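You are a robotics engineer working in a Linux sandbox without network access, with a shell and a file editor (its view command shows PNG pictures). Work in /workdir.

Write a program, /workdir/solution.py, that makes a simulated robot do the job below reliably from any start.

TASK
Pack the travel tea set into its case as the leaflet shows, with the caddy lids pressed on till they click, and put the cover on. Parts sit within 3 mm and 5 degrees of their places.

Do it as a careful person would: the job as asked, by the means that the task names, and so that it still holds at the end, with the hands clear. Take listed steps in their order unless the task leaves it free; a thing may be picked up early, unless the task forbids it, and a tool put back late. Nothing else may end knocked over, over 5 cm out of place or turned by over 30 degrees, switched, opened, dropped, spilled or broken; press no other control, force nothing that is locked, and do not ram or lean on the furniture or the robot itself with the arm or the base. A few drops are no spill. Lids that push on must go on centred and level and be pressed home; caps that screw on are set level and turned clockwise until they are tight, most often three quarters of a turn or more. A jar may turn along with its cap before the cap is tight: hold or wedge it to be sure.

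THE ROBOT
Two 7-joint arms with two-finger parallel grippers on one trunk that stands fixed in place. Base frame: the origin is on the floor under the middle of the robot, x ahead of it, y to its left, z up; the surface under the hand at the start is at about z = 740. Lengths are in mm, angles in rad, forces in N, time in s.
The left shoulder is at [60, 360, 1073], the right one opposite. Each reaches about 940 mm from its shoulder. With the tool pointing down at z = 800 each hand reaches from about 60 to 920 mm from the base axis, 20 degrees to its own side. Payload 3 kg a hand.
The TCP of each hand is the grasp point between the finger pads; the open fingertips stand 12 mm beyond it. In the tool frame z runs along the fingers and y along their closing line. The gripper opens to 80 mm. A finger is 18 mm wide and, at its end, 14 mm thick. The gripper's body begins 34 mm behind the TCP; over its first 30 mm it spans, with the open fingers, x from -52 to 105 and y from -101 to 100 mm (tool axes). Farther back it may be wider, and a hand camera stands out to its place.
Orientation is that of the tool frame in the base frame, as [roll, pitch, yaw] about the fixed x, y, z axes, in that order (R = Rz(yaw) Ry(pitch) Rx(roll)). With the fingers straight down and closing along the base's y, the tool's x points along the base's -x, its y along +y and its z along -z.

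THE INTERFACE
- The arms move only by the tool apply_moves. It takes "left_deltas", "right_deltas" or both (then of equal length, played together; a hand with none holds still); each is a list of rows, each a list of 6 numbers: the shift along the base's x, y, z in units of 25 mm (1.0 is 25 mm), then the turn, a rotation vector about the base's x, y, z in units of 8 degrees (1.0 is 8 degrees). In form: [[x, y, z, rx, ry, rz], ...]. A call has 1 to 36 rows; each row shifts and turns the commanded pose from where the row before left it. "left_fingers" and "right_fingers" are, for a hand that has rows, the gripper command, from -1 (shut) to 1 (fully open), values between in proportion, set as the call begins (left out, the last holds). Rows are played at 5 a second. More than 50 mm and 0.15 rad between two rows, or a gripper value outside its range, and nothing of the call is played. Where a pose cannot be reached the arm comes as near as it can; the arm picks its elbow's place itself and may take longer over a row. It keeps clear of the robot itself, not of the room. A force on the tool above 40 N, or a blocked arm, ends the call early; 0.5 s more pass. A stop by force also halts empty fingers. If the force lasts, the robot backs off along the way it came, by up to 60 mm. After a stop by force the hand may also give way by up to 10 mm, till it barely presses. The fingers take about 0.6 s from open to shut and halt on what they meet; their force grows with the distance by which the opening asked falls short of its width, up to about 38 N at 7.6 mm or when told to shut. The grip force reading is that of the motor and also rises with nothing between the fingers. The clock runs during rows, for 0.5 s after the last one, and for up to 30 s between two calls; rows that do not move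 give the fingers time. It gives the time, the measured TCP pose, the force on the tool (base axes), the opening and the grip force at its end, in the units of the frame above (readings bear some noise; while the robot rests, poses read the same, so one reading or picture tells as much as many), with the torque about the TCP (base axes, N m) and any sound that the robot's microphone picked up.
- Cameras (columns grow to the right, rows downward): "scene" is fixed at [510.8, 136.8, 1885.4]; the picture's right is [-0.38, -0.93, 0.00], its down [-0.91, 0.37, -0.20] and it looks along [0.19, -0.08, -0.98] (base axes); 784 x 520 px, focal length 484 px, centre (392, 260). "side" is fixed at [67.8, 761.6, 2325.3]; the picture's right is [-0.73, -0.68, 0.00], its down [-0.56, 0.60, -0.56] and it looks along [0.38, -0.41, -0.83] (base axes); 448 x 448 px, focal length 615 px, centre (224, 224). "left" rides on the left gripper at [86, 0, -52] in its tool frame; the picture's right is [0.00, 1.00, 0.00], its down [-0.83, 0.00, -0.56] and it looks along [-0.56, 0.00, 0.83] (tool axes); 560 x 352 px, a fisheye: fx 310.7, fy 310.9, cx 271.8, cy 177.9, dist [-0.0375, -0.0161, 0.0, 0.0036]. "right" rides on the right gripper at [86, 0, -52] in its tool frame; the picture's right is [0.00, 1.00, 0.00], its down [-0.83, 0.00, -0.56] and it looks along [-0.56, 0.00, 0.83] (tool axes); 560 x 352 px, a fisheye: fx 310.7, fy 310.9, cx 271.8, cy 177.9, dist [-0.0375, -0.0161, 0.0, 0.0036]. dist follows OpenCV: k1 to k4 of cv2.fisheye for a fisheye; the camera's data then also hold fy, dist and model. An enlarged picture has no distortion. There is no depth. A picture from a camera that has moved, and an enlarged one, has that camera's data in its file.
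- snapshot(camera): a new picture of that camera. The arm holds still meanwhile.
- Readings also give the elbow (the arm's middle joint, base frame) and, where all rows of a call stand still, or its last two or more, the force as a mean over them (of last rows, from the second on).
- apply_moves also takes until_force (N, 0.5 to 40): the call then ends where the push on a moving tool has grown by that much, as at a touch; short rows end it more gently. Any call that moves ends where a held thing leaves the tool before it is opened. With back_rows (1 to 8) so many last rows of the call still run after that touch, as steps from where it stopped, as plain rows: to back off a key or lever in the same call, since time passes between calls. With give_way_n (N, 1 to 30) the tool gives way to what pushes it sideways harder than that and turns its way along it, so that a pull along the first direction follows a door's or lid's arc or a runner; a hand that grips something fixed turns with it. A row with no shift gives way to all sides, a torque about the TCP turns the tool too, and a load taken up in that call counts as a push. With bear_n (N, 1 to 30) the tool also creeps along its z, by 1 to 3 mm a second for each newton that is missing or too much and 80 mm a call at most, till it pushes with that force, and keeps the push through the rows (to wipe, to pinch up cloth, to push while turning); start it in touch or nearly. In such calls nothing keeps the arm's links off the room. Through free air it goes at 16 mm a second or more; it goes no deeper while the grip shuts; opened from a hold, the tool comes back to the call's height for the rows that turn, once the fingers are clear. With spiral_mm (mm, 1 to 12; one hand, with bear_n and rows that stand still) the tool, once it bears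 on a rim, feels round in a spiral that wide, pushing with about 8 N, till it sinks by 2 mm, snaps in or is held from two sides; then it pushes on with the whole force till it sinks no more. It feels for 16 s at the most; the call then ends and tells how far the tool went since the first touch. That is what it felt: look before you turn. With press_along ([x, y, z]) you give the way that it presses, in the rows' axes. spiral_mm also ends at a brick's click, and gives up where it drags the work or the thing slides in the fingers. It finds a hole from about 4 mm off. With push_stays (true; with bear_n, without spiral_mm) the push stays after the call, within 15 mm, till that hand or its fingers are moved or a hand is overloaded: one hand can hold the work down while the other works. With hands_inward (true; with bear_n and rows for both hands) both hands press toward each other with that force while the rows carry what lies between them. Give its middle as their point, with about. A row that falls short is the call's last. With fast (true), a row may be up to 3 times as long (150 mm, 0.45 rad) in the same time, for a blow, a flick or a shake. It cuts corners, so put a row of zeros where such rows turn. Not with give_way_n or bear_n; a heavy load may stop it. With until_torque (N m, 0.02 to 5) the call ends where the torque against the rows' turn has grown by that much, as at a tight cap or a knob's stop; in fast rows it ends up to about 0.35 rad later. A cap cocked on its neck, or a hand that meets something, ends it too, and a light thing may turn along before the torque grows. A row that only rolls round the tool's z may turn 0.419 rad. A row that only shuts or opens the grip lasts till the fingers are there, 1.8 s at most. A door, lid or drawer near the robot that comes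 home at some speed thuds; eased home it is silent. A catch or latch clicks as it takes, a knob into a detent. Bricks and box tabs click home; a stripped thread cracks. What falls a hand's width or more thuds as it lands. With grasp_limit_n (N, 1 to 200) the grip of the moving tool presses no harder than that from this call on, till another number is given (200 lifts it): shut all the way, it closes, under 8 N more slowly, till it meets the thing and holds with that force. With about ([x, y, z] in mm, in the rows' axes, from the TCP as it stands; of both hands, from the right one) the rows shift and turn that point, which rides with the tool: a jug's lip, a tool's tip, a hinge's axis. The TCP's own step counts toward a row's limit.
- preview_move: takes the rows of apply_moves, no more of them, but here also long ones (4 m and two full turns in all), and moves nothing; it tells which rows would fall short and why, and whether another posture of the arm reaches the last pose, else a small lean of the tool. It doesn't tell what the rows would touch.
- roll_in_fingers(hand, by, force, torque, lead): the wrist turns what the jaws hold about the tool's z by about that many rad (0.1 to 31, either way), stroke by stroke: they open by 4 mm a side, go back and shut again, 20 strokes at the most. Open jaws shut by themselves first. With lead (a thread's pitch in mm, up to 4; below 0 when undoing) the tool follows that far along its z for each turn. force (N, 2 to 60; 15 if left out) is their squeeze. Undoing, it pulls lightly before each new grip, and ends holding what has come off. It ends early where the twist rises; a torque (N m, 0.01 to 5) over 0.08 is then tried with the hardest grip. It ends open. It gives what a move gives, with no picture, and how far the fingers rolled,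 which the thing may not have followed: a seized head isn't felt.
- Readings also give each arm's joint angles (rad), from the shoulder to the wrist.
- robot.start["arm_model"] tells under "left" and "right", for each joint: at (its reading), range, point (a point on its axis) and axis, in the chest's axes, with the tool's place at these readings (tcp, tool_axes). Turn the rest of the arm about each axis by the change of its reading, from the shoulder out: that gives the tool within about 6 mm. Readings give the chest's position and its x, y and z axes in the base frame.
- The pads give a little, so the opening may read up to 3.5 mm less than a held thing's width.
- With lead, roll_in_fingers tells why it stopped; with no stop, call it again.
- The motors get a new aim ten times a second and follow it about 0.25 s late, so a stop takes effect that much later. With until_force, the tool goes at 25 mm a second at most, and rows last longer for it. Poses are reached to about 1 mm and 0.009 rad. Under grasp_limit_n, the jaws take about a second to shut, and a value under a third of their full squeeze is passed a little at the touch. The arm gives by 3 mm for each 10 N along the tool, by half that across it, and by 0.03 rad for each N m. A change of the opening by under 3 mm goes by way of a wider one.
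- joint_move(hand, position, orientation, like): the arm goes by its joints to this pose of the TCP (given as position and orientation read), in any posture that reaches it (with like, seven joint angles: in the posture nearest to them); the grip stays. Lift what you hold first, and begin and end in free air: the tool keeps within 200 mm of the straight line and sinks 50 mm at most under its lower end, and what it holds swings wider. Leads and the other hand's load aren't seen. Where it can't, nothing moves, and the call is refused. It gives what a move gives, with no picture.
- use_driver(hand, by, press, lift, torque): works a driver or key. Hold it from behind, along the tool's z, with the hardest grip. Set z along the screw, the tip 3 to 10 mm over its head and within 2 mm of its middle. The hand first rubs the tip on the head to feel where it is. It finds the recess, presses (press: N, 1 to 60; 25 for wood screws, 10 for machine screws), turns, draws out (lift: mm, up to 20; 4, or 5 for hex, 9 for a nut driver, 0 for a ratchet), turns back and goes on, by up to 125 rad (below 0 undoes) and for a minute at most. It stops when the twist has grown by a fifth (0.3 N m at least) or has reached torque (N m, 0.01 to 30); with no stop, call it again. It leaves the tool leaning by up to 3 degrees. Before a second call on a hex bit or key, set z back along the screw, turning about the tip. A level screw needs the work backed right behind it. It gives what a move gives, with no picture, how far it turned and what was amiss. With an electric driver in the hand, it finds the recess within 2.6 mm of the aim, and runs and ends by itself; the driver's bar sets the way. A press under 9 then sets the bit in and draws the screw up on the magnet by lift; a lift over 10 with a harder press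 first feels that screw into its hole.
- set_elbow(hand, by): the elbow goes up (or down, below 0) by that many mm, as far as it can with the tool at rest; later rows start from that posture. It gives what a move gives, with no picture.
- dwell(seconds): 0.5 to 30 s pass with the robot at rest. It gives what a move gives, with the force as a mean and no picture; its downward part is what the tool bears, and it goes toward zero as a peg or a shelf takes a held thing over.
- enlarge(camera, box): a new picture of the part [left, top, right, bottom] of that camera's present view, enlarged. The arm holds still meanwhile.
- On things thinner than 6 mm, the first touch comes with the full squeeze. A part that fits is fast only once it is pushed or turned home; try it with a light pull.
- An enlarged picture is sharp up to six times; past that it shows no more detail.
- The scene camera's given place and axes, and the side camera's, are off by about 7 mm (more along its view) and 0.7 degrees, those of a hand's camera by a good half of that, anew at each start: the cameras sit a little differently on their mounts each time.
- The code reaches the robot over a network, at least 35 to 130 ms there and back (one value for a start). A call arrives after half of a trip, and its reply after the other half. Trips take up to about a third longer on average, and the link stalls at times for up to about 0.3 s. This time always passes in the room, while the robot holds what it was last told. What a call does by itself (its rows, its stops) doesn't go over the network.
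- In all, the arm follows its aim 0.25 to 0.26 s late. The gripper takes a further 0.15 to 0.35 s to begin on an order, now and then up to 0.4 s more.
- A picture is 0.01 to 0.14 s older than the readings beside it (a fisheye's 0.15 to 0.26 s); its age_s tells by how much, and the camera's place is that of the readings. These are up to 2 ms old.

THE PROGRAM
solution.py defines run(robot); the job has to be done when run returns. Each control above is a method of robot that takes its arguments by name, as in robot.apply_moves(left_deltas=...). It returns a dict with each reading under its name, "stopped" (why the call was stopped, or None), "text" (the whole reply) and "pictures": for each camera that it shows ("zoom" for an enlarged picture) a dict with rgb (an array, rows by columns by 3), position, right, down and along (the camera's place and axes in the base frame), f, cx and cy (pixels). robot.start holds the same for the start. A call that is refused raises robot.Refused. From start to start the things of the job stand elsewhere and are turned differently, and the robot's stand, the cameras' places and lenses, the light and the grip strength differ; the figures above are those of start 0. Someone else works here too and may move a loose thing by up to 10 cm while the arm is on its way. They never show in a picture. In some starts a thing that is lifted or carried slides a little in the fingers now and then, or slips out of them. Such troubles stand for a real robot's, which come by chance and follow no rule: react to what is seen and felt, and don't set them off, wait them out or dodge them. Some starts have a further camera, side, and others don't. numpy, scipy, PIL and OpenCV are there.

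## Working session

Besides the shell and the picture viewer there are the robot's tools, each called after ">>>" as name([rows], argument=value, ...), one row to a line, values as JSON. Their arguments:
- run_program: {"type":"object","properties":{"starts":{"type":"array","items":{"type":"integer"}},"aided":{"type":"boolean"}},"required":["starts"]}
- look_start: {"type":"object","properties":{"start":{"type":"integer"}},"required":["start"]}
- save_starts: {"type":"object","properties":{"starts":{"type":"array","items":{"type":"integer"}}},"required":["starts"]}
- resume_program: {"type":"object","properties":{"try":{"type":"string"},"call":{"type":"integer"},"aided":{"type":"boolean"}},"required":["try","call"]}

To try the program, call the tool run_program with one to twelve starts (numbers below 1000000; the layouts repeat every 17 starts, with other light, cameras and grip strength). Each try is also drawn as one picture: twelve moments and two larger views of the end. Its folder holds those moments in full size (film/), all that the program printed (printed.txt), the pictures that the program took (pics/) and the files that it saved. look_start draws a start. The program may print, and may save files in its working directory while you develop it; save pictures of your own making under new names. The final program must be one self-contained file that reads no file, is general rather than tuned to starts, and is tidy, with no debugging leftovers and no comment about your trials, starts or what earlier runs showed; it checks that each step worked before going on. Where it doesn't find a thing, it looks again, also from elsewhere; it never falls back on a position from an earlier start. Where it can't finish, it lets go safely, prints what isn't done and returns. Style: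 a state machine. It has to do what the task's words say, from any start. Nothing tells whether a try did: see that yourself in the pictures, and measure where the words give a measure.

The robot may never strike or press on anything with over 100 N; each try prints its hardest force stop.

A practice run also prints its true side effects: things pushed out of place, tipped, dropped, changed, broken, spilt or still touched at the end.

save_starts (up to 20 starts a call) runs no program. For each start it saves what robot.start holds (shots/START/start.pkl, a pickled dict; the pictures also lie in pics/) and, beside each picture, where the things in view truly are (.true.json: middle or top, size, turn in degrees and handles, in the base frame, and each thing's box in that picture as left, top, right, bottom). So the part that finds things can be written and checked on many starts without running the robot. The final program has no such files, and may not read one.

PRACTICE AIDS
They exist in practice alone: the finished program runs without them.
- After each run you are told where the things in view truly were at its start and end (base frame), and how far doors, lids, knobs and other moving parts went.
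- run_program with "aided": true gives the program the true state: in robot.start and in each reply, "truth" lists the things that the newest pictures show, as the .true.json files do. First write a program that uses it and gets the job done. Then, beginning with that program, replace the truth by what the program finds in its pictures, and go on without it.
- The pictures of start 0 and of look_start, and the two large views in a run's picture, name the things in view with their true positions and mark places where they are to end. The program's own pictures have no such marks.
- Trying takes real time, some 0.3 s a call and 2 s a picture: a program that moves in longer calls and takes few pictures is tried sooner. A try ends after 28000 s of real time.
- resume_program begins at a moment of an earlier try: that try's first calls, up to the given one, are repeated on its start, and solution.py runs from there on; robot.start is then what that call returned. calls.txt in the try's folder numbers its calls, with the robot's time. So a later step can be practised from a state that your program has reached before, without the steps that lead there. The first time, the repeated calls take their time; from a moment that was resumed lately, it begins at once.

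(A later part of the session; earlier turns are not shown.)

View /workdir/tmp/a.png

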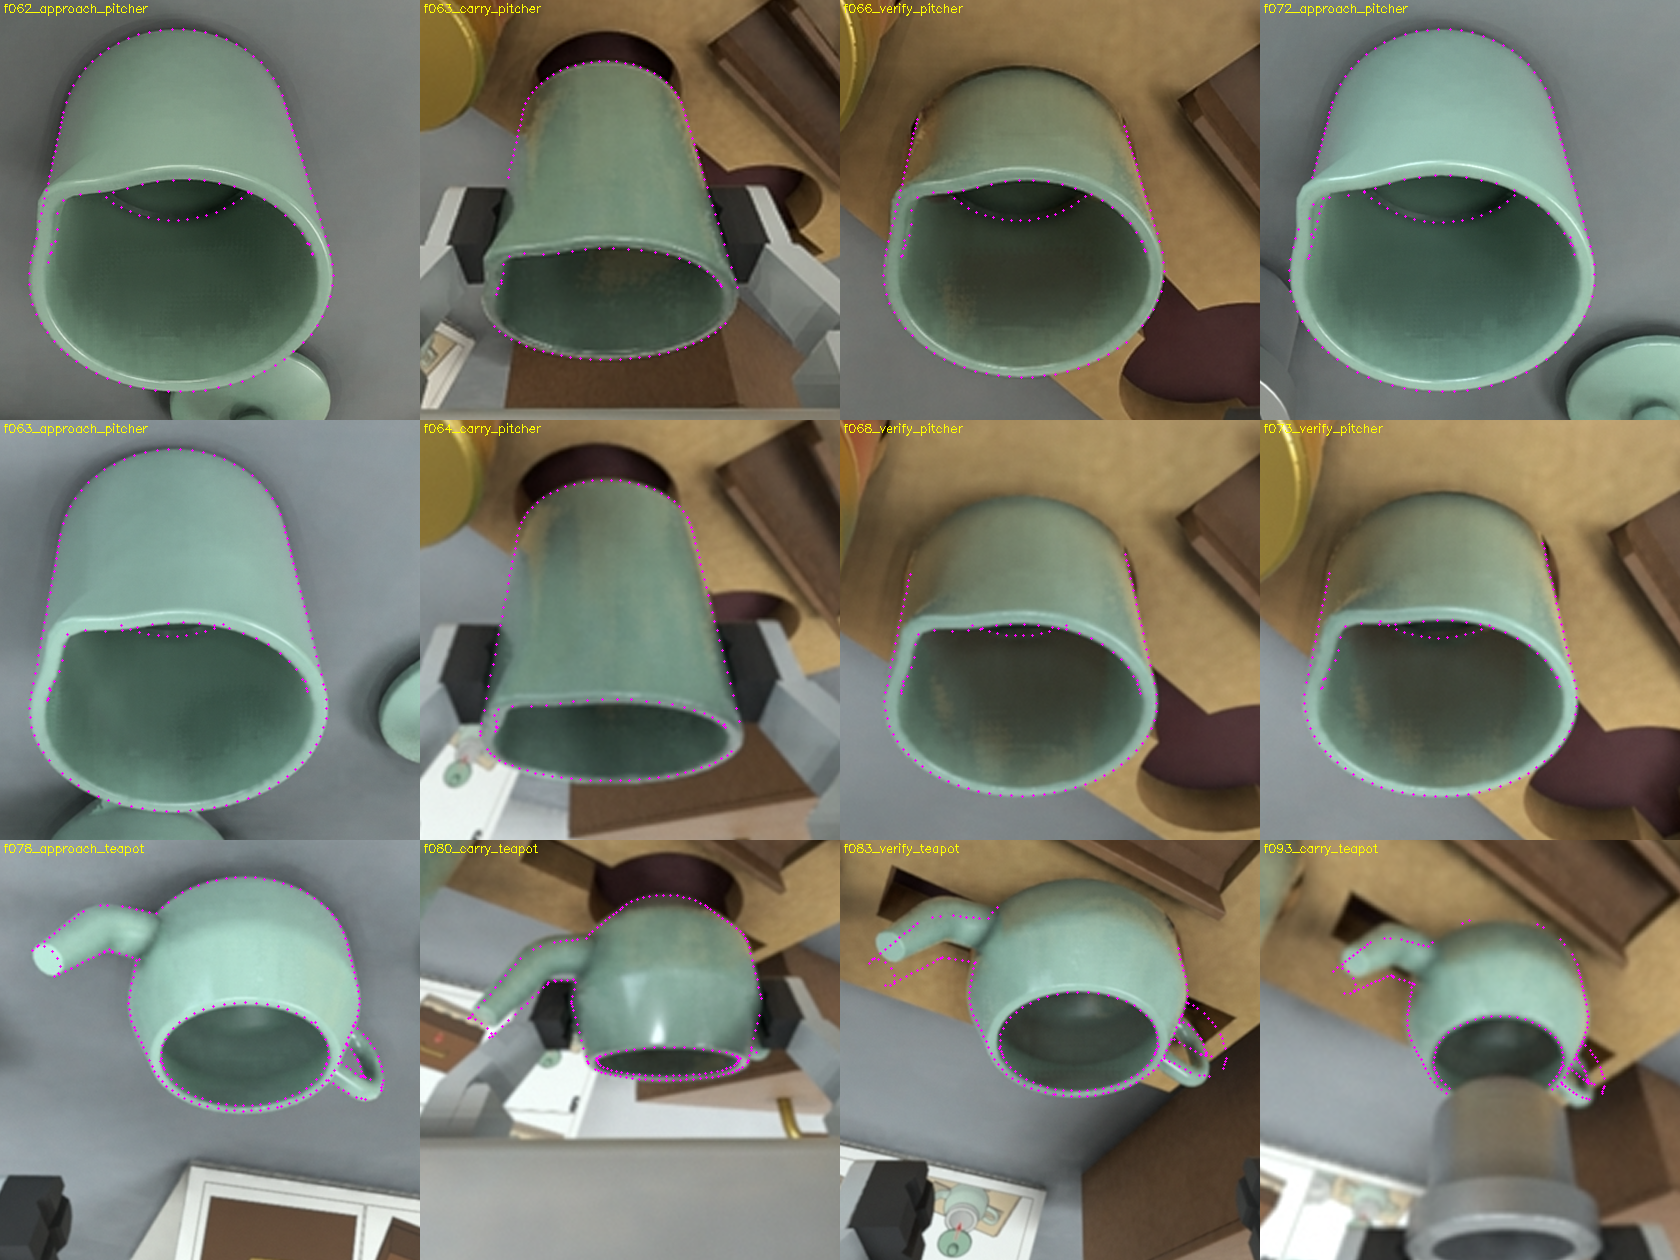

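```bash
cd /workdir && wc -l src/* && cat src/b_vision.py
```

```text
   455 src/a_shapes.py
   286 src/b_vision.py
   240 src/c_search.py
   260 src/d_robot.py
   255 src/e_plan.py
   755 src/f_job.py
  2251 total


# ---------------------------------------------------------------- pictures

def sample(image, pixels):
    """Bilinear values of an image at an array of pixels."""
    flat = pixels.reshape(-1, 2).astype(np.float32)
    grid = np.pad(flat, ((0, -len(flat) % 1000 or 1000), (0, 0))).reshape(-1, 1000, 2)
    values = cv2.remap(image, grid, None, cv2.INTER_LINEAR, borderMode=cv2.BORDER_REPLICATE)
    return values.reshape(-1, *image.shape[2:])[:len(flat)].reshape(*pixels.shape[:-1], *image.shape[2:])


class Lens:
    """A camera's place and projection, with the correction (shift, turn) of its mount."""

    def __init__(self, data, mount):
        self.data = data
        u, _, vt = np.linalg.svd(np.array([data["right"], data["down"], data["along"]]))
        self.given_axes = u @ vt
        self.centre = np.array([data["cx"], data["cy"]]) - 0.5
        self.size = np.array(data["rgb"].shape[1::-1])
        self.remount(mount)

    def remount(self, mount):
        self.mount, self.axes = mount, rot(mount[3:]) @ self.given_axes
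        self.eye = self.data["position"] + mount[:3] @ self.given_axes

    def project(self, points):
        local = (points - self.eye) @ self.axes.T
        if self.data.get("model") != "fisheye":
            return self.centre + self.data["f"] * local[..., :2] / np.maximum(local[..., 2:], 1.0)
        angle = np.arctan2(norm(local[..., :2]), local[..., 2])
        bent = angle * (1 + sum(k * angle ** (2 * i + 2) for i, k in enumerate(self.data["dist"])))
        return self.centre + unit(local[..., :2]) * bent[..., None] * (self.data["f"], self.data["fy"])

    def pixels_per_mm(self, point):
        return self.data["f"] / max((point - self.eye) @ self.axes[2], 20.0)

    def covers(self, pixels, border=3):
        return ((pixels > border) & (pixels < self.size - 1 - border)).all(-1)


class View(Lens):
    """An undistorted picture. blockers are things of the robot that hide parts of it."""
    FAINT = 7.0     # an edge of this many grey levels counts half

    def __init__(self, data, mount, blockers=()):
        super().__init__(data, mount)
        self.blockers, self.image = list(blockers), data["rgb"]

    @cached_property
    def smooth(self):
        return cv2.GaussianBlur(self.image.astype(np.float32), (0, 0), 0.7)

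    def window(self, pixels, margin):
        """The part of the picture that holds the pixels, and its first corner."""
        low = np.clip(pixels.reshape(-1, 2).min(0) - margin, 0, self.size - 2).astype(int)
        high = np.clip(pixels.reshape(-1, 2).max(0) + margin, low + 2, self.size).astype(int)
        return self.image[low[1]:high[1], low[0]:high[0]], low

    def part(self, points):
        """The view cut down to the points."""
        image, (left, top) = self.window(self.project(points), 4)
        data = dict(self.data, rgb=image.copy(), cx=self.data["cx"] - left, cy=self.data["cy"] - top)
        return View(data, self.mount, self.blockers)

    def edges_at(self, pixels, blur):
        """The edge field at an array of pixels."""
        image, corner = self.window(pixels, 4 * blur + 6)
        return sample(edge_field(image, blur), pixels - corner)

    def painted(self, pixels, radius):
        """A mask of the picture that is set within the radius of the pixels."""
        mask = np.ones(self.image.shape[:2], np.uint8)
        mask[tuple(np.rint(pixels[self.covers(pixels, 0)]).astype(int).T[::-1])] = 0
        return cv2.distanceTransform(mask, cv2.DIST_L2, 3) <= radius

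    def on_plane(self, pixels, z):
        rays = np.concatenate([(pixels - self.centre) / self.data["f"], np.ones_like(pixels[..., :1])], -1) @ self.axes
        return self.eye + rays * ((z - self.eye[2]) / np.minimum(rays[..., 2:], -1e-3))

    def visible(self, points, owner, others):
        """Which points of the owner lie in the picture with nothing in front of them."""
        seen = self.covers(self.project(points))
        sight = unit(self.eye - points)
        for thing in [owner, *others, *self.blockers]:
            size = np.hypot(thing.kind.radius, thing.kind.height / 2) + 2
            ahead = ((thing.middle - points) * sight).sum(1)
            near = seen & (ahead > -size) & (norm(thing.middle - points - ahead[:, None] * sight) < size)
            if near.any():
                steps = np.maximum(ahead[near, None] + np.linspace(-size, size, 48), 1.0)
                steps = np.minimum(steps, norm(self.eye - points[near])[:, None])
                depth = thing.distance(points[near, None] + steps[..., None] * sight[near, None]).min(1)
                seen[near] = depth > (-0.3 if thing is owner else 0.7)
        return seen

    def outline(self, thing, others):
        """The thing's visible edges: points in its own frame, their pixels and their normals."""
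        points, tangents = thing.kind.edges(carry(inverse(thing.pose), self.eye))
        keep = self.visible(carry(thing.pose, points), thing, others)
        points, tangents = points[keep], tangents[keep]
        pixels = self.project(carry(thing.pose, points))
        run = unit(self.project(carry(thing.pose, points + 0.2 * tangents)) - pixels)
        return points, pixels, run[:, ::-1] * (-1, 1)

    def nearest_edges(self, pixels, normals, reach):
        """For each pixel, the way along its normal to the best edge within reach, and that edge's contrast."""
        ticks = np.arange(-round(2 * reach) - 3, round(2 * reach) + 4) / 2
        colours = sample(self.smooth, pixels[:, None] + ticks[:, None] * normals[:, None])
        contrast = norm(colours[:, 4:] - colours[:, :-4])
        before, here, after, ticks = contrast[:, :-2], contrast[:, 1:-1], contrast[:, 2:], ticks[3:-3]
        merit = np.sqrt(here) * ((here >= before) & (here > after)) / (1 + (ticks / reach) ** 2)
        best = np.arange(len(pixels)), merit.argmax(1)
        bend = np.minimum(before[best] - 2 * here[best] + after[best], -1e-6)
        way = ticks[best[1]] + np.clip(0.25 * (before[best] - after[best]) / bend, -0.25, 0.25)
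        return way, here[best] * (merit[best] > 0)


def edge_field(image, blur):
    """Per pixel, the doubled direction of the colour gradient; its length nears 1 on a clear edge."""
    blur = max(0.8, round(blur * 2) / 2)
    field = np.zeros((*image.shape[:2], 2), np.float32)
    strength = np.full(image.shape[:2], 3 * (2 * View.FAINT) ** 2, np.float32)
    for channel in range(3):
        smooth = cv2.GaussianBlur(image[..., channel].astype(np.float32), (0, 0), blur)
        gx, gy = (cv2.Sobel(smooth, cv2.CV_32F, i, 1 - i, scale=blur / 3.2) for i in (1, 0))
        field[..., 0] += gx * gx - gy * gy
        field[..., 1] += 2 * gx * gy
        strength += gx * gx + gy * gy
    field /= strength[..., None]
    return field


def doubled(normals):
    return np.stack([normals[..., 0] ** 2 - normals[..., 1] ** 2, 2 * normals[..., 0] * normals[..., 1]], -1)


# ---------------------------------------------------------------- fitting models to pictures

def slide(thing, view, others, reach, cell, axes=np.eye(3)[:2]):
    """Shifts the thing over a grid along two axes to where its edges agree best. Returns the agreement."""
    points, pixels, normals = view.outline(thing, others)
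    thing.match, thing.edges_seen = 0.0, len(points)
    if len(points) < 12:
        return 0.0
    world = carry(thing.pose, points)
    ticks = np.arange(-reach, reach + cell / 2, cell)
    shifts = np.stack(np.meshgrid(ticks, ticks), -1).reshape(-1, 2)
    slopes = np.stack([view.project(world + axis) - pixels for axis in axes])
    edges = view.edges_at(pixels + np.tensordot(shifts, slopes, 1), 0.6 * cell * view.pixels_per_mm(thing.middle))
    agreement = np.einsum("ijk,jk", edges, doubled(normals)) / len(points)
    thing.pose, thing.match = shifted(thing.pose, shifts[agreement.argmax()] @ axes), agreement.max()
    return thing.match


def likeliest(trials):
    """The trial with the most edges found, less a price for those missed."""
    price = 0.55 * max(trial.match for trial in trials)
    return max(trials, key=lambda trial: trial.edges_seen * (trial.match - price))


def swivel(thing, view, others, turns, reach, cell):
    """Like slide, trying each of the turns about the thing's axis as well."""
    trials = [Thing(thing.kind, thing.pose @ upright(0, 0, 0, turn)) for turn in turns]
    for trial in trials:
        slide(trial, view, others, reach, cell)
    thing.pose = likeliest(trials).pose


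STANDING = np.array([20, 20, 0.001, 1e-5, 1e-5, 0.3])
FREE = np.array([20, 20, 20, 0.3, 0.3, 0.3])


def fit(thing, views, others, slack=STANDING, reaches=(2.0, 1.2, 0.7, 0.5)):
    """Refines the thing's pose on the edges of the views and sets its match.

    slack is how far it may shift along and turn about the base axes for the price of one misfit edge.
    """
    pivot = make_pose(UP * thing.kind.height / 2)
    start, step = thing.pose @ pivot, np.zeros(6)
    probes = np.diag([0.1, 0.1, 0.1, 0.002, 0.002, 0.002])

    def placed(change):
        return nudged(start, change) @ inverse(pivot)

    for reach in reaches:
        rows, misses, weights = [], [], []
        for view in views:
            scale = view.pixels_per_mm(thing.middle)
            points, pixels, normals = view.outline(thing, others)
            way, contrast = view.nearest_edges(pixels, normals, max(reach * scale, 1.5))
            slopes = [((view.project(carry(placed(step + p), points)) - pixels) * normals).sum(1) / p.sum()
                      for p in probes]
            spread = max(0.25 * reach * scale, 0.45)
            rows.append(np.stack(slopes, 1) / spread)
            misses.append(way / spread)
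            weights.append(contrast ** 2 / (contrast ** 2 + View.FAINT ** 2))
        rows, misses, weights = np.vstack(rows), np.concatenate(misses), np.concatenate(weights)
        thing.edges_seen = len(misses)
        if len(misses) < 12:
            thing.match = 0.0
            return 0.0
        stiffness = np.diag(1 / np.asarray(slack, float) ** 2)
        if not thing.kind.period:
            stiffness[3:, 3:] += 1e8 * np.outer(thing.pose[:3, 2], thing.pose[:3, 2])
        change = np.zeros(6)
        for _ in range(6):
            trust = weights / (1 + (misses - rows @ change) ** 2)
            change = np.linalg.solve(rows.T * trust @ rows + stiffness, rows.T * trust @ misses - stiffness @ step)
        step += change
        thing.pose = placed(step)
    thing.match = float(np.mean(weights * (abs(misses - rows @ change) < 2)))
    return thing.match


def fit_from(starts, kind, views, others, slack):
    """The best of the fits from several poses."""
    trials = [Thing(kind, pose) for pose in starts]
    for trial in trials:
        fit(trial, views, others, slack)
    return likeliest(trials)


def fit_well(thing, views, others, slack=STANDING):
    """Like fit; the scoop is jolted as well, since one of its parallel edges is easily taken for another."""
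    fit(thing, views, others, slack)
    jolts = [(8, 0, 0, 0), (0, 3, 0, 0), (0, 0, 0, 0.055), (0, 1.5, 0, 0.03), (0, 1.5, 0, -0.03)]
    jolts += [(0, 0, 3, 0)] * (slack is FREE)
    for _ in range(3 if thing.kind is SCOOP else 0):
        starts = [thing.pose @ upright(*np.multiply(jolt, sign)) for jolt in jolts for sign in (-1, 1)]
        best = fit_from(starts, SCOOP, views, others, slack)
        if best.match < thing.match + 0.02:
            break
        thing.pose, thing.match, thing.edges_seen = best.pose, best.match, best.edges_seen
    return thing.match


def orient(thing, view, others, reach):
    """Finds a round thing, and the way that its spout or lip points."""
    if slide(thing, view, others, reach, 1.0) < 0.25:
        return
    slack, first = np.array([20, 20, 2, 1e-5, 1e-5, 0.3]), Thing(thing.kind, thing.pose)
    fit(first, [view], others, slack)
    swivel(first, view, others, np.arange(0, 360, 3) * DEG, 0, 1.2)
    second = Thing(thing.kind, first.pose)
    swivel(second, view, others, np.arange(168, 193, 3) * DEG, 0, 1.2)
    best = fit_from([first.pose, second.pose], thing.kind, [view], others, slack)
    thing.pose = make_pose(thing.position, best.pose[:3, :3])


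def sighting(case, view):
    """The case as one view shows it, however far off the camera's mount is."""
    trials = [Thing(CASE, shifted(case.pose, depth * view.axes[2])) for depth in (-9, 0, 9)]
    for trial in trials:
        swivel(trial, view, [], np.arange(-4.5, 4.6, 1.5) * DEG, 48, 3.0)
        fit(trial, [view], [], FREE, (5, 3, 2, 1.2, 0.8, 0.8))
    return max(trials, key=lambda trial: trial.match)


def calibrate(views, case, case_slack):
    """Refines the case's pose and returns the correction of a camera's mount; None if the views do not agree."""
    slack, guess = np.r_[5, 5, 5, np.full(3, 0.5 * DEG), case_slack], np.zeros(12)
    sightings = [sighting(case, view) for view in views]

    def misses(x):
        pose, found = nudged(case.pose, x[6:] * slack[6:]), []
        for view, points, pixels, normals in marks:
            view.remount(x[:6] * slack[:6])
            found.append(((view.project(carry(pose, points)) - pixels) * normals).sum(1))
        return found

    for reach in (1.5, 4.0, 2.0, 1.5):
        marks, counts = [], []
        for view, seen in zip(views, sightings):
            points, pixels, normals = view.outline(seen, [])
            way, contrast = view.nearest_edges(pixels, normals, reach)
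            good = (contrast > 2 * View.FAINT) & (abs(way) < 0.7 * reach)
            marks.append((view, points[good], (pixels + way[:, None] * normals)[good], normals[good]))
            counts.append(len(points) + 1)
        guess = least_squares(lambda x: np.concatenate([*misses(x), 0.7 * x]), guess, loss="soft_l1").x
        shares = [(abs(left) < 1).sum() / count for left, count in zip(misses(guess), counts)]
        sightings = [Thing(CASE, nudged(case.pose, guess[6:] * slack[6:]))] * len(views)
    if min(shares) < 0.55 or norm(guess[:6]) > 7:
        return None
    case.pose = sightings[0].pose
    return guess[:6] * slack[:6]
```

```bash
cd /workdir && sed -n 1,420p src/f_job.py
```

```text
# ---------------------------------------------------------------- the job

TABLE = 740.0       # about; it is measured by touch
FINGERTIP = np.array([0.0, 0.0, 12.0])
TOLERANCE = (3.0, 5 * DEG)
NESTING = 9.0       # a cup stands so much higher than the one that it sits in
EASY_REACH = 855.0  # from a shoulder, along the table
PATIENCE = 16       # so many plans and troubles in a row, with nothing packed in between, end the job
TIME_LIMIT = 3000.0     # s


@dataclass(eq=False)
class Slot:
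    """A place in the case, as the leaflet shows it."""
    step: int
    name: str
    kind: Kind
    place: tuple            # x, y and z in the case's frame
    host: "Slot" = None     # the slot whose thing it rests on
    play: float = 0.0       # how far off its host's middle it may be set
    thing: Thing = None     # what has been packed there
    corrections: int = 0    # how often it was set anew


def leaflet_slots():
    """The places in the order in which they are filled."""
    def pocket(step, name, kind, key):
        return Slot(step, name, kind, (*POCKETS[key][:2], POCKET_FLOOR))

    def on(step, name, kind, host, height, play=0.0):
        return Slot(step, name, kind, tuple(np.add(host.place, UP * height)), host, play)

    cups = [pocket(3, f"lower cup {i}", CUP, f"cup {i}") for i in (1, 2, 3)]
    blue, red = pocket(5, "blue caddy", BLUE_CADDY, "blue"), pocket(5, "red caddy", RED_CADDY, "red")
    pitcher, teapot = pocket(7, "pitcher", PITCHER, "pitcher"), pocket(7, "teapot", TEAPOT, "teapot")
    infuser = on(8, "infuser", INFUSER, teapot, 15.5, 0.7)
    return [Slot(2, "scoop", SCOOP, (np.mean(SCOOP_SLOT[:2]), np.mean(SCOOP_SLOT[2:]), SLOT_FLOOR)), *cups,
            *(on(4, f"upper cup {i}", CUP, cup, NESTING, 1.0) for i, cup in enumerate(cups, 1)), blue, red,
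            *(on(6, f"lid of the {tin.name}", CADDY_LID, tin, 50.0) for tin in (blue, red)), pitcher, teapot,
            on(8, "strainer", STRAINER, pitcher, 40.0, 0.6), infuser,
            on(9, "teapot lid", TEAPOT_LID, infuser, 37.5, 0.7), Slot(10, "cover", COVER, (0, 0, CASE_RIM))]


class State(Enum):
    CALIBRATE = auto()
    SURVEY = auto()
    LOCATE = auto()
    CHOOSE = auto()
    APPROACH = auto()
    GRASP = auto()
    TUG = auto()
    DRAG = auto()
    PUSH = auto()
    CARRY = auto()
    SEAT = auto()
    RELEASE = auto()
    PRESS = auto()
    VERIFY = auto()
    INSPECT = auto()
    RECOVER = auto()
    PUT_BACK = auto()
    FINISH = auto()
    DONE = auto()


def surroundings(point, radius, height):
    return np.vstack([circle(*point[:2], point[2] + z, radius, radius / 3)[0] for z in (0, height)])


class Job:
    """The state machine. Each state is a method that returns the next state, or raises Trouble."""

    def __init__(self, robot):
        self.rig, self.slots, self.table = Rig(robot), leaflet_slots(), TABLE
        self.case, self.loose, self.newcomers = None, [], []
        self.search = self.first_image = self.table_top = None
        self.slot = self.plan = self.held = None
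        self.patience, self.clicked, self.inspected = PATIENCE, False, False

    def run(self, state=State.CALIBRATE):
        while state is not State.DONE:
            try:
                state = getattr(self, state.name.lower())()
            except (Trouble, self.rig.robot.Refused) as trouble:
                print(f"{state.name.lower()}: {trouble}")
                self.patience -= 1
                if state is State.FINISH:
                    state = State.DONE
                else:
                    state = State.FINISH if self.exhausted() else State.RECOVER
        left = [slot.name for slot in self.slots if not slot.thing or self.misfit(slot, slot.thing) > 1]
        print("Not done: " + ", ".join(left) if left else "The tea set is packed and the cover is on.")

    # ---- what is where

    @property
    def arm(self):
        return self.plan.arm

    @property
    def idle_arm(self):
        return next(arm for arm in self.rig.arms if arm is not self.arm)

    def exhausted(self):
        return self.patience < 0 or self.rig.readings["t"] > TIME_LIMIT

    def nearest_arm(self, point):
        return min(self.rig.arms, key=lambda arm: norm(arm.shoulder - point))

    def open_slots(self):
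        return [slot for slot in self.slots if not slot.thing]

    def packed(self):
        return [slot.thing for slot in self.slots if slot.thing]

    def topmost(self):
        """The filled slots with nothing packed on them."""
        hosts = [slot.host for slot in self.slots if slot.thing]
        return [slot for slot in self.slots if slot.thing and slot not in hosts]

    def others(self, *but):
        return [thing for thing in [self.case, *self.packed(), *self.loose] if thing and thing not in but]

    def missing(self):
        wanted = [slot.kind for slot in self.open_slots()]
        for thing in self.loose:
            wanted.remove(thing.kind)
        return wanted

    def is_holding(self):
        return bool(self.held) and self.arm.width > 5 and self.arm.reading("gripper_force") > 3

    def stands_on_table(self, thing):
        return lean_of(thing.pose) < 6 * DEG and thing.position[2] < self.table + 3

    def misfit(self, slot, thing):
        """How far the thing is from the slot's place, as a share of what is allowed."""
        miss = inverse(self.case.pose @ upright(*slot.place)) @ thing.pose
        turn = abs(wrap(yaw_of(miss), thing.kind.period)) if thing.kind.period else 0.0
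        return max(norm(miss[:3, 3]) / TOLERANCE[0], max(lean_of(miss), turn) / TOLERANCE[1])

    def goal(self, slot):
        """The slot's place, or the nearest to it that its host allows."""
        goal = self.case.pose @ upright(*slot.place)
        if slot.host and slot.host.thing:
            aside = (carry(slot.host.thing.pose, UP * slot.host.kind.height) - goal[:3, 3]) * (1, 1, 0)
            goal = shifted(goal, unit(aside) * max(norm(aside) - slot.play, 0))
        return goal

    def destination(self):
        """The held thing's goal, turned as planned."""
        if not self.slot:
            return self.plan.goal
        goal = self.goal(self.slot)
        spin = yaw_of(self.plan.goal) - yaw_of(goal)
        period = self.held.kind.period
        return goal @ upright(0, 0, 0, spin - wrap(spin, period) if period else spin)

    def place(self, thing, pose):
        """Notes a thing's new pose; the case takes its contents along."""
        if thing is self.case:
            for content in self.packed():
                content.pose = pose @ inverse(thing.pose) @ content.pose
        thing.pose = pose

    def refit(self, thing, views, reach=4.0, give=np.inf, axes=np.eye(3)[:2]):
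        """Fits a thing anew within reach of its known pose along two axes. Returns whether it is there.

        It keeps its height and its lean, unless the pictures put them off by more than give (mm or 1.5 degrees each).
        """
        others = self.others(thing)
        near, far = Thing(thing.kind, thing.pose), Thing(thing.kind, thing.pose)
        slide(far, views[0], others, reach, max(0.5, reach / 8), axes)
        best = near if fit_well(near, views, others) > fit_well(far, views, others) - 0.02 else far
        free = Thing(thing.kind, best.pose)
        if fit(free, views, others, FREE, (3.0, 2.0, 1.2, 0.7, 0.5)) < 0.42 and best.match < 0.42:
            return False
        change = difference(free.pose, best.pose)
        if max(abs(change[2]), norm(change[3:5]) / (1.5 * DEG)) > give and free.match > best.match + 0.03 * give:
            best = free
        self.place(thing, best.pose)
        thing.match = best.match
        return True

    def find_case_again(self, search):
        """Follows the case if it has been moved. Under a fallen cover it cannot be seen."""
        if self.refit(self.case, [search.view], 8.0):
            return
        cover = self.missing() == [COVER] and find_cover(search)
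        if cover and norm(cover.position - self.case.position) < 200:
            return
        for guess in search.guesses(CASE):
            turn = wrap(yaw_of(guess) - yaw_of(self.case.pose), np.pi)
            self.place(self.case, upright(*guess[:3, 3], yaw_of(self.case.pose) + turn))
            moved = Thing(CASE, self.case.pose)
            search.settle(moved, self.packed())
            self.place(self.case, moved.pose)
            if self.refit(self.case, [search.view]):
                return
        raise Trouble("the case is not in sight")

    # ---- plans

    def planner(self, thing, others=None, manner=Manner.LIFT):
        return Planner(self.rig.arms, thing, others or self.others(thing), self.table, manner)

    def detour(self, thing, spots, goal, later):
        """A move of the thing to one of the spots, from where the later planner takes it to the goal."""
        lift = self.planner(thing).by_way_of(spots, goal, later)
        if lift and lift.cost < 12 or not thing.kind.mouth or not self.stands_on_table(thing):
            return lift
        return cheapest([lift, self.planner(thing, manner=Manner.HOOK).by_way_of(spots, goal, later)])

    def places(self, thing):
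        """Points on the table, those first that are near the thing and near a shoulder."""
        def effort(spot):
            return norm(spot - thing.position) + min(norm(spot[:2] - arm.shoulder[:2]) for arm in self.rig.arms) / 2

        places = [spot for spot in workspace_grid(self.table, 25.0).reshape(-1, 3)
                  if cv2.pointPolygonTest(self.table_top, tuple(spot[:2]), True) > 0]
        return np.array(sorted(places, key=effort))

    def spots(self, thing):
        """Upright poses for the thing on the table."""
        turns = np.array([0, -25, 25, -50, 50] if thing.kind.period else [0]) * DEG
        return [upright(*place, yaw_of(thing.pose) + turn) for place in self.places(thing) for turn in turns]

    def crowding(self, thing, points):
        """A cost for having the thing's middle over the points: other things are near, or the shoulders far."""
        low = points * (1, 1, 0) + UP * (self.table + 12)
        gap = np.min([other.distance(low) for other in self.others(thing)], 0) - thing.kind.radius
        stretch = np.min([norm((low - arm.shoulder)[..., :2]) for arm in self.rig.arms], 0)
        return np.maximum(100 - gap, 0) ** 2 / 400 + np.maximum(stretch - 720, 0) / 30

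    def sets_anew(self, slot, thing):
        """Whether a thing sits near enough to the limit of its place to be taken up again; this is counted."""
        misfit = self.misfit(slot, thing)
        if misfit < (1.0 if thing.kind in (CADDY_LID, COVER) else 0.8) or slot.corrections >= 2:
            return False
        slot.corrections += 1
        return misfit > 1.3 or bool(self.planner(thing).direct(self.goal(slot)))

    def candidates(self, slot):
        goal = self.goal(slot)[:3, 3]
        return sorted((thing for thing in self.loose if thing.kind is slot.kind), key=lambda t: norm(t.position - goal))

    def early_plan(self):
        """A move of the teapot, if the tall caddies, once in the case, would bar the way to it."""
        slot = next(slot for slot in self.slots if slot.kind is TEAPOT)
        earlier = [s for s in self.slots[:self.slots.index(slot)] if not s.thing]
        if [s.kind for s in earlier[:2]] != [BLUE_CADDY, RED_CADDY]:
            return None
        teapot, goal = self.candidates(slot)[0], self.goal(slot)
        staying = [thing for thing in self.others(teapot) if thing not in self.loose
                   or all(thing.kind is not s.kind for s in earlier)]
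        later = self.planner(teapot, staying + [Thing(s.kind, self.goal(s)) for s in earlier])
        late = later.direct(goal) or later.by_way_of(self.spots(teapot), goal, later)
        if late and late.cost < 16:
            return None
        early = self.detour(teapot, self.spots(teapot), goal, later)
        return early if early and (not late or early.cost < late.cost - 2) else None

    def righting_plan(self, thing):
        places, chosen = self.places(thing), []
        for place in places[np.argsort(self.crowding(thing, places) + np.arange(len(places)) / 100)[:40]]:
            if all(norm(place - other) > 70 for other in chosen):
                chosen.append(place)
        return self.planner(thing).righting(np.array(chosen[:3]))

    def push_plan(self, thing):
        """A push into the open, for a thing on the table that the fingers cannot get round."""
        def crowding(point):
            return self.crowding(thing, point) + max(-cv2.pointPolygonTest(self.table_top, tuple(point[:2]), True), 0)

        on_table = thing.skin()[:, 2].min() < self.table + 3
        return self.planner(thing, manner=Manner.PUSH).push(crowding) if on_table else None

    def clearing_plan(self, thing):
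        """A move that takes one of the thing's neighbours out of the way."""
        def distance(pose):
            return norm(pose[:3, 3] - thing.position)

        neighbours = [other for other in self.loose if other.kind is not COVER and 0 < distance(other.pose) < 150]
        for other in sorted(neighbours, key=lambda other: distance(other.pose)):
            goal = self.goal(next(slot for slot in self.open_slots() if slot.kind is other.kind))
            for far in (210, distance(other.pose) + 45):
                spots = [spot for spot in self.spots(other) if distance(spot) > far]
                plan = self.detour(other, spots, goal, self.planner(other))
                if plan:
                    return plan
        return None

    def case_plan(self):
        """A tug on the case, if it stands so far out that a place in it is hard to reach."""
        slots = self.open_slots()
        places = np.array([slot.place for slot in slots])
        shoulders = np.array([self.nearest_arm(self.candidates(slot)[0].position).shoulder for slot in slots])

        def stretch(pose):
            return norm((carry(pose, places) - shoulders)[:, :2]).max()

        if stretch(self.case.pose) < EASY_REACH + 12 or any(slot.thing for slot in self.slots[1:4]):
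            return None
        planner = self.planner(self.case, self.loose, Manner.TUG)
        steps = [np.array([x, y, 0, 0, 0, turn * DEG]) for x in range(-130, 1, 10) for y in range(-60, 61, 10)
                 for turn in (0, -6, 6, -12, 12)]
        goals = (nudged(self.case.pose, step) for step in sorted(steps, key=lambda s: norm(s[:2]) + 50 * abs(s[5])))
        plans = (planner.direct(goal) for goal in goals if stretch(goal) < EASY_REACH)
        return next(filter(None, plans), None)

    def drag_plan(self, cover):
        """A pull on the cover's top that brings its handle within reach."""
        arm = self.nearest_arm(cover.position)
        inward = (arm.shoulder - cover.position) * (1, 1, 0)
        axes = tool_axes(arm.bearing(cover.position), -26 * DEG)
        tool = make_pose(cover.position + 74 * unit(inward) + UP * COVER_TOP - axes @ FINGERTIP, axes)
        if norm(inward) < 880 or not arm.reaches(tool):
            return None
        goal = shifted(cover.pose, inward - 850 * unit(inward))
        return Plan(arm, cover, goal, inverse(cover.pose) @ tool, 0.0, Manner.DRAG, 0.0)

    def best_move(self, pairs, due):
        """For pairs of a thing and a slot: the best plan, and its slot if it ends there."""
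        thing, slot = pairs[0]
        options = [(self.planner(t).direct(self.goal(s)), s) for t, s in pairs if s in due and not t.toppled]
        plan, target = min((option for option in options if option[0]), key=lambda o: o[0].cost, default=(None, None))
        if plan and (plan.cost < 12 or thing.kind is COVER):
            return plan, target
        if thing.kind is COVER and self.stands_on_table(thing):
            detour = self.drag_plan(thing)
        else:
            detour = (self.righting_plan(thing) if thing.toppled
                      else self.detour(thing, self.spots(thing), self.goal(slot), self.planner(thing)))
            if not (plan or detour):
                detour = self.push_plan(thing) or self.clearing_plan(thing)
        if not (plan or detour):
            raise Trouble(f"no way to take the {slot.name}")
        return (detour, None) if cheapest([plan, detour]) is detour else (plan, target)

    # ---- moves and looks

    def travel(self, arm, target, opening=None):
        """Up, across and down to the target, high enough for the hand and what it holds."""
        arm.leave_home()
        held = self.held if self.plan and arm is self.arm else None
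        relief = Relief(self.others(held), self.table)
        points = hand_points(arm.width if held else FULL_OPENING)
        if held:
            points = np.vstack([points, carry(inverse(self.plan.grasp), held.kind.skin)])
        stops, path = arm.way(arm.pose, target, bool(held) and held.kind is COVER)
        level = (path[:, 2, 3] + relief.rise(path, points, 16)).max() + 12
        stops = [shifted(stop, UP * max(level - stop[2, 3], 0)) for stop in stops]
        arm.move(*stops, target, opening=opening, stride=32.0 if held else 46.0, rest=2)

    def park(self, but=None):
        for arm in self.rig.arms:
            if arm is not but or arm.twisted:
                arm.park()

    def come_down(self):
        """Lowers the fingers to their planned place at the thing."""
        arm, thing = self.arm, self.plan.thing
        pick = thing.pose @ self.plan.grasp
        above = self.over(thing, pick, 16)
        arm.move(above)
        arm.trim(above, tolerance=0.8, tries=2)
        if arm.play([pick], 8.0, until_force=7.0):
            raise Trouble(f"the fingers met something beside the {thing.kind.name}")
        arm.trim(pick, tolerance=0.8, tries=2)

    def let_go(self):
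        """Frees the fingers and draws them straight up."""
        arm, thing = self.arm, self.plan.thing
        width = arm.width + 0.6 if self.is_holding() else self.plan.opening - thing.kind.spread
        arm.grip(0.0 if self.plan.manner is Manner.HOOK else max(width, thing.kind.width) + thing.kind.spread)
        self.held = None
        rise = self.over(thing, arm.pose, 45)[2, 3] - arm.pose[2, 3]
        arm.move(shifted(arm.pose, UP * max(rise, 10)), stride=20.0, rest=2)

    def over(self, thing, pose, clearance):
        """The tool pose raised until the TCP stands that far over the thing's top."""
        return shifted(pose, UP * (thing.skin()[:, 2].max() + clearance - pose[2, 3]))

    def raised(self, goal, margin, clearance):
        """The tool pose at which the held thing hangs that far over all that is within the margin of its goal."""
        rise = Relief(self.others(self.held), self.table).rise(goal, self.held.kind.skin, margin)
        return shifted(goal, UP * (rise + clearance)) @ self.plan.grasp

    def look_around(self, point, radius, height):
        return self.rig.look(self.arm.name, surroundings(point, radius, height))

    def look_at(self, thing, margin):
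        skin = thing.skin()
        foot = np.r_[thing.middle[:2], skin[:, 2].min()]
        return self.look_around(foot, norm(skin[:, :2] - foot[:2]).max() + margin, np.ptp(skin[:, 2]))

    def watch(self, point):
        """A view from the idle hand of a place on the table, and of the cover over it."""
        foot = np.r_[point[:2], self.table]
        arm, middle = self.idle_arm, foot + UP * 50
        viewpoint = arm.viewpoint(middle, 420.0, tool_axes(-arm.side * 45 * DEG, -15 * DEG))
        if viewpoint is not None and not arm.is_near(viewpoint, 30):
            arm.swing(viewpoint, rest=2)
        return self.rig.look(arm.name, surroundings(foot, 175.0, 170.0))

    def views_of_case(self, arm, case, stands):
        """Pictures of the case; a stand is the hand's turn, tilt and lean, its aim aside and its distance."""
        views = []
        for turn, tilt, lean, aside, distance in stands:
            axes = tool_axes(arm.bearing(case.position) - arm.side * turn * DEG, tilt * DEG, lean * DEG)
            pose = arm.viewpoint(case.position + UP * CASE_TOP + aside * axes[:, 1] * (1, 1, 0), distance, axes)
            if pose is not None:
                arm.swing(pose, rest=2)
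                views.append(self.rig.look(arm.name, case.middle + 1.2 * (case.skin() - case.middle)))
        return views

    def touch_cork(self, arm, case):
        """The height of the table, from a touch on the nearest corner of the case's cork."""
```

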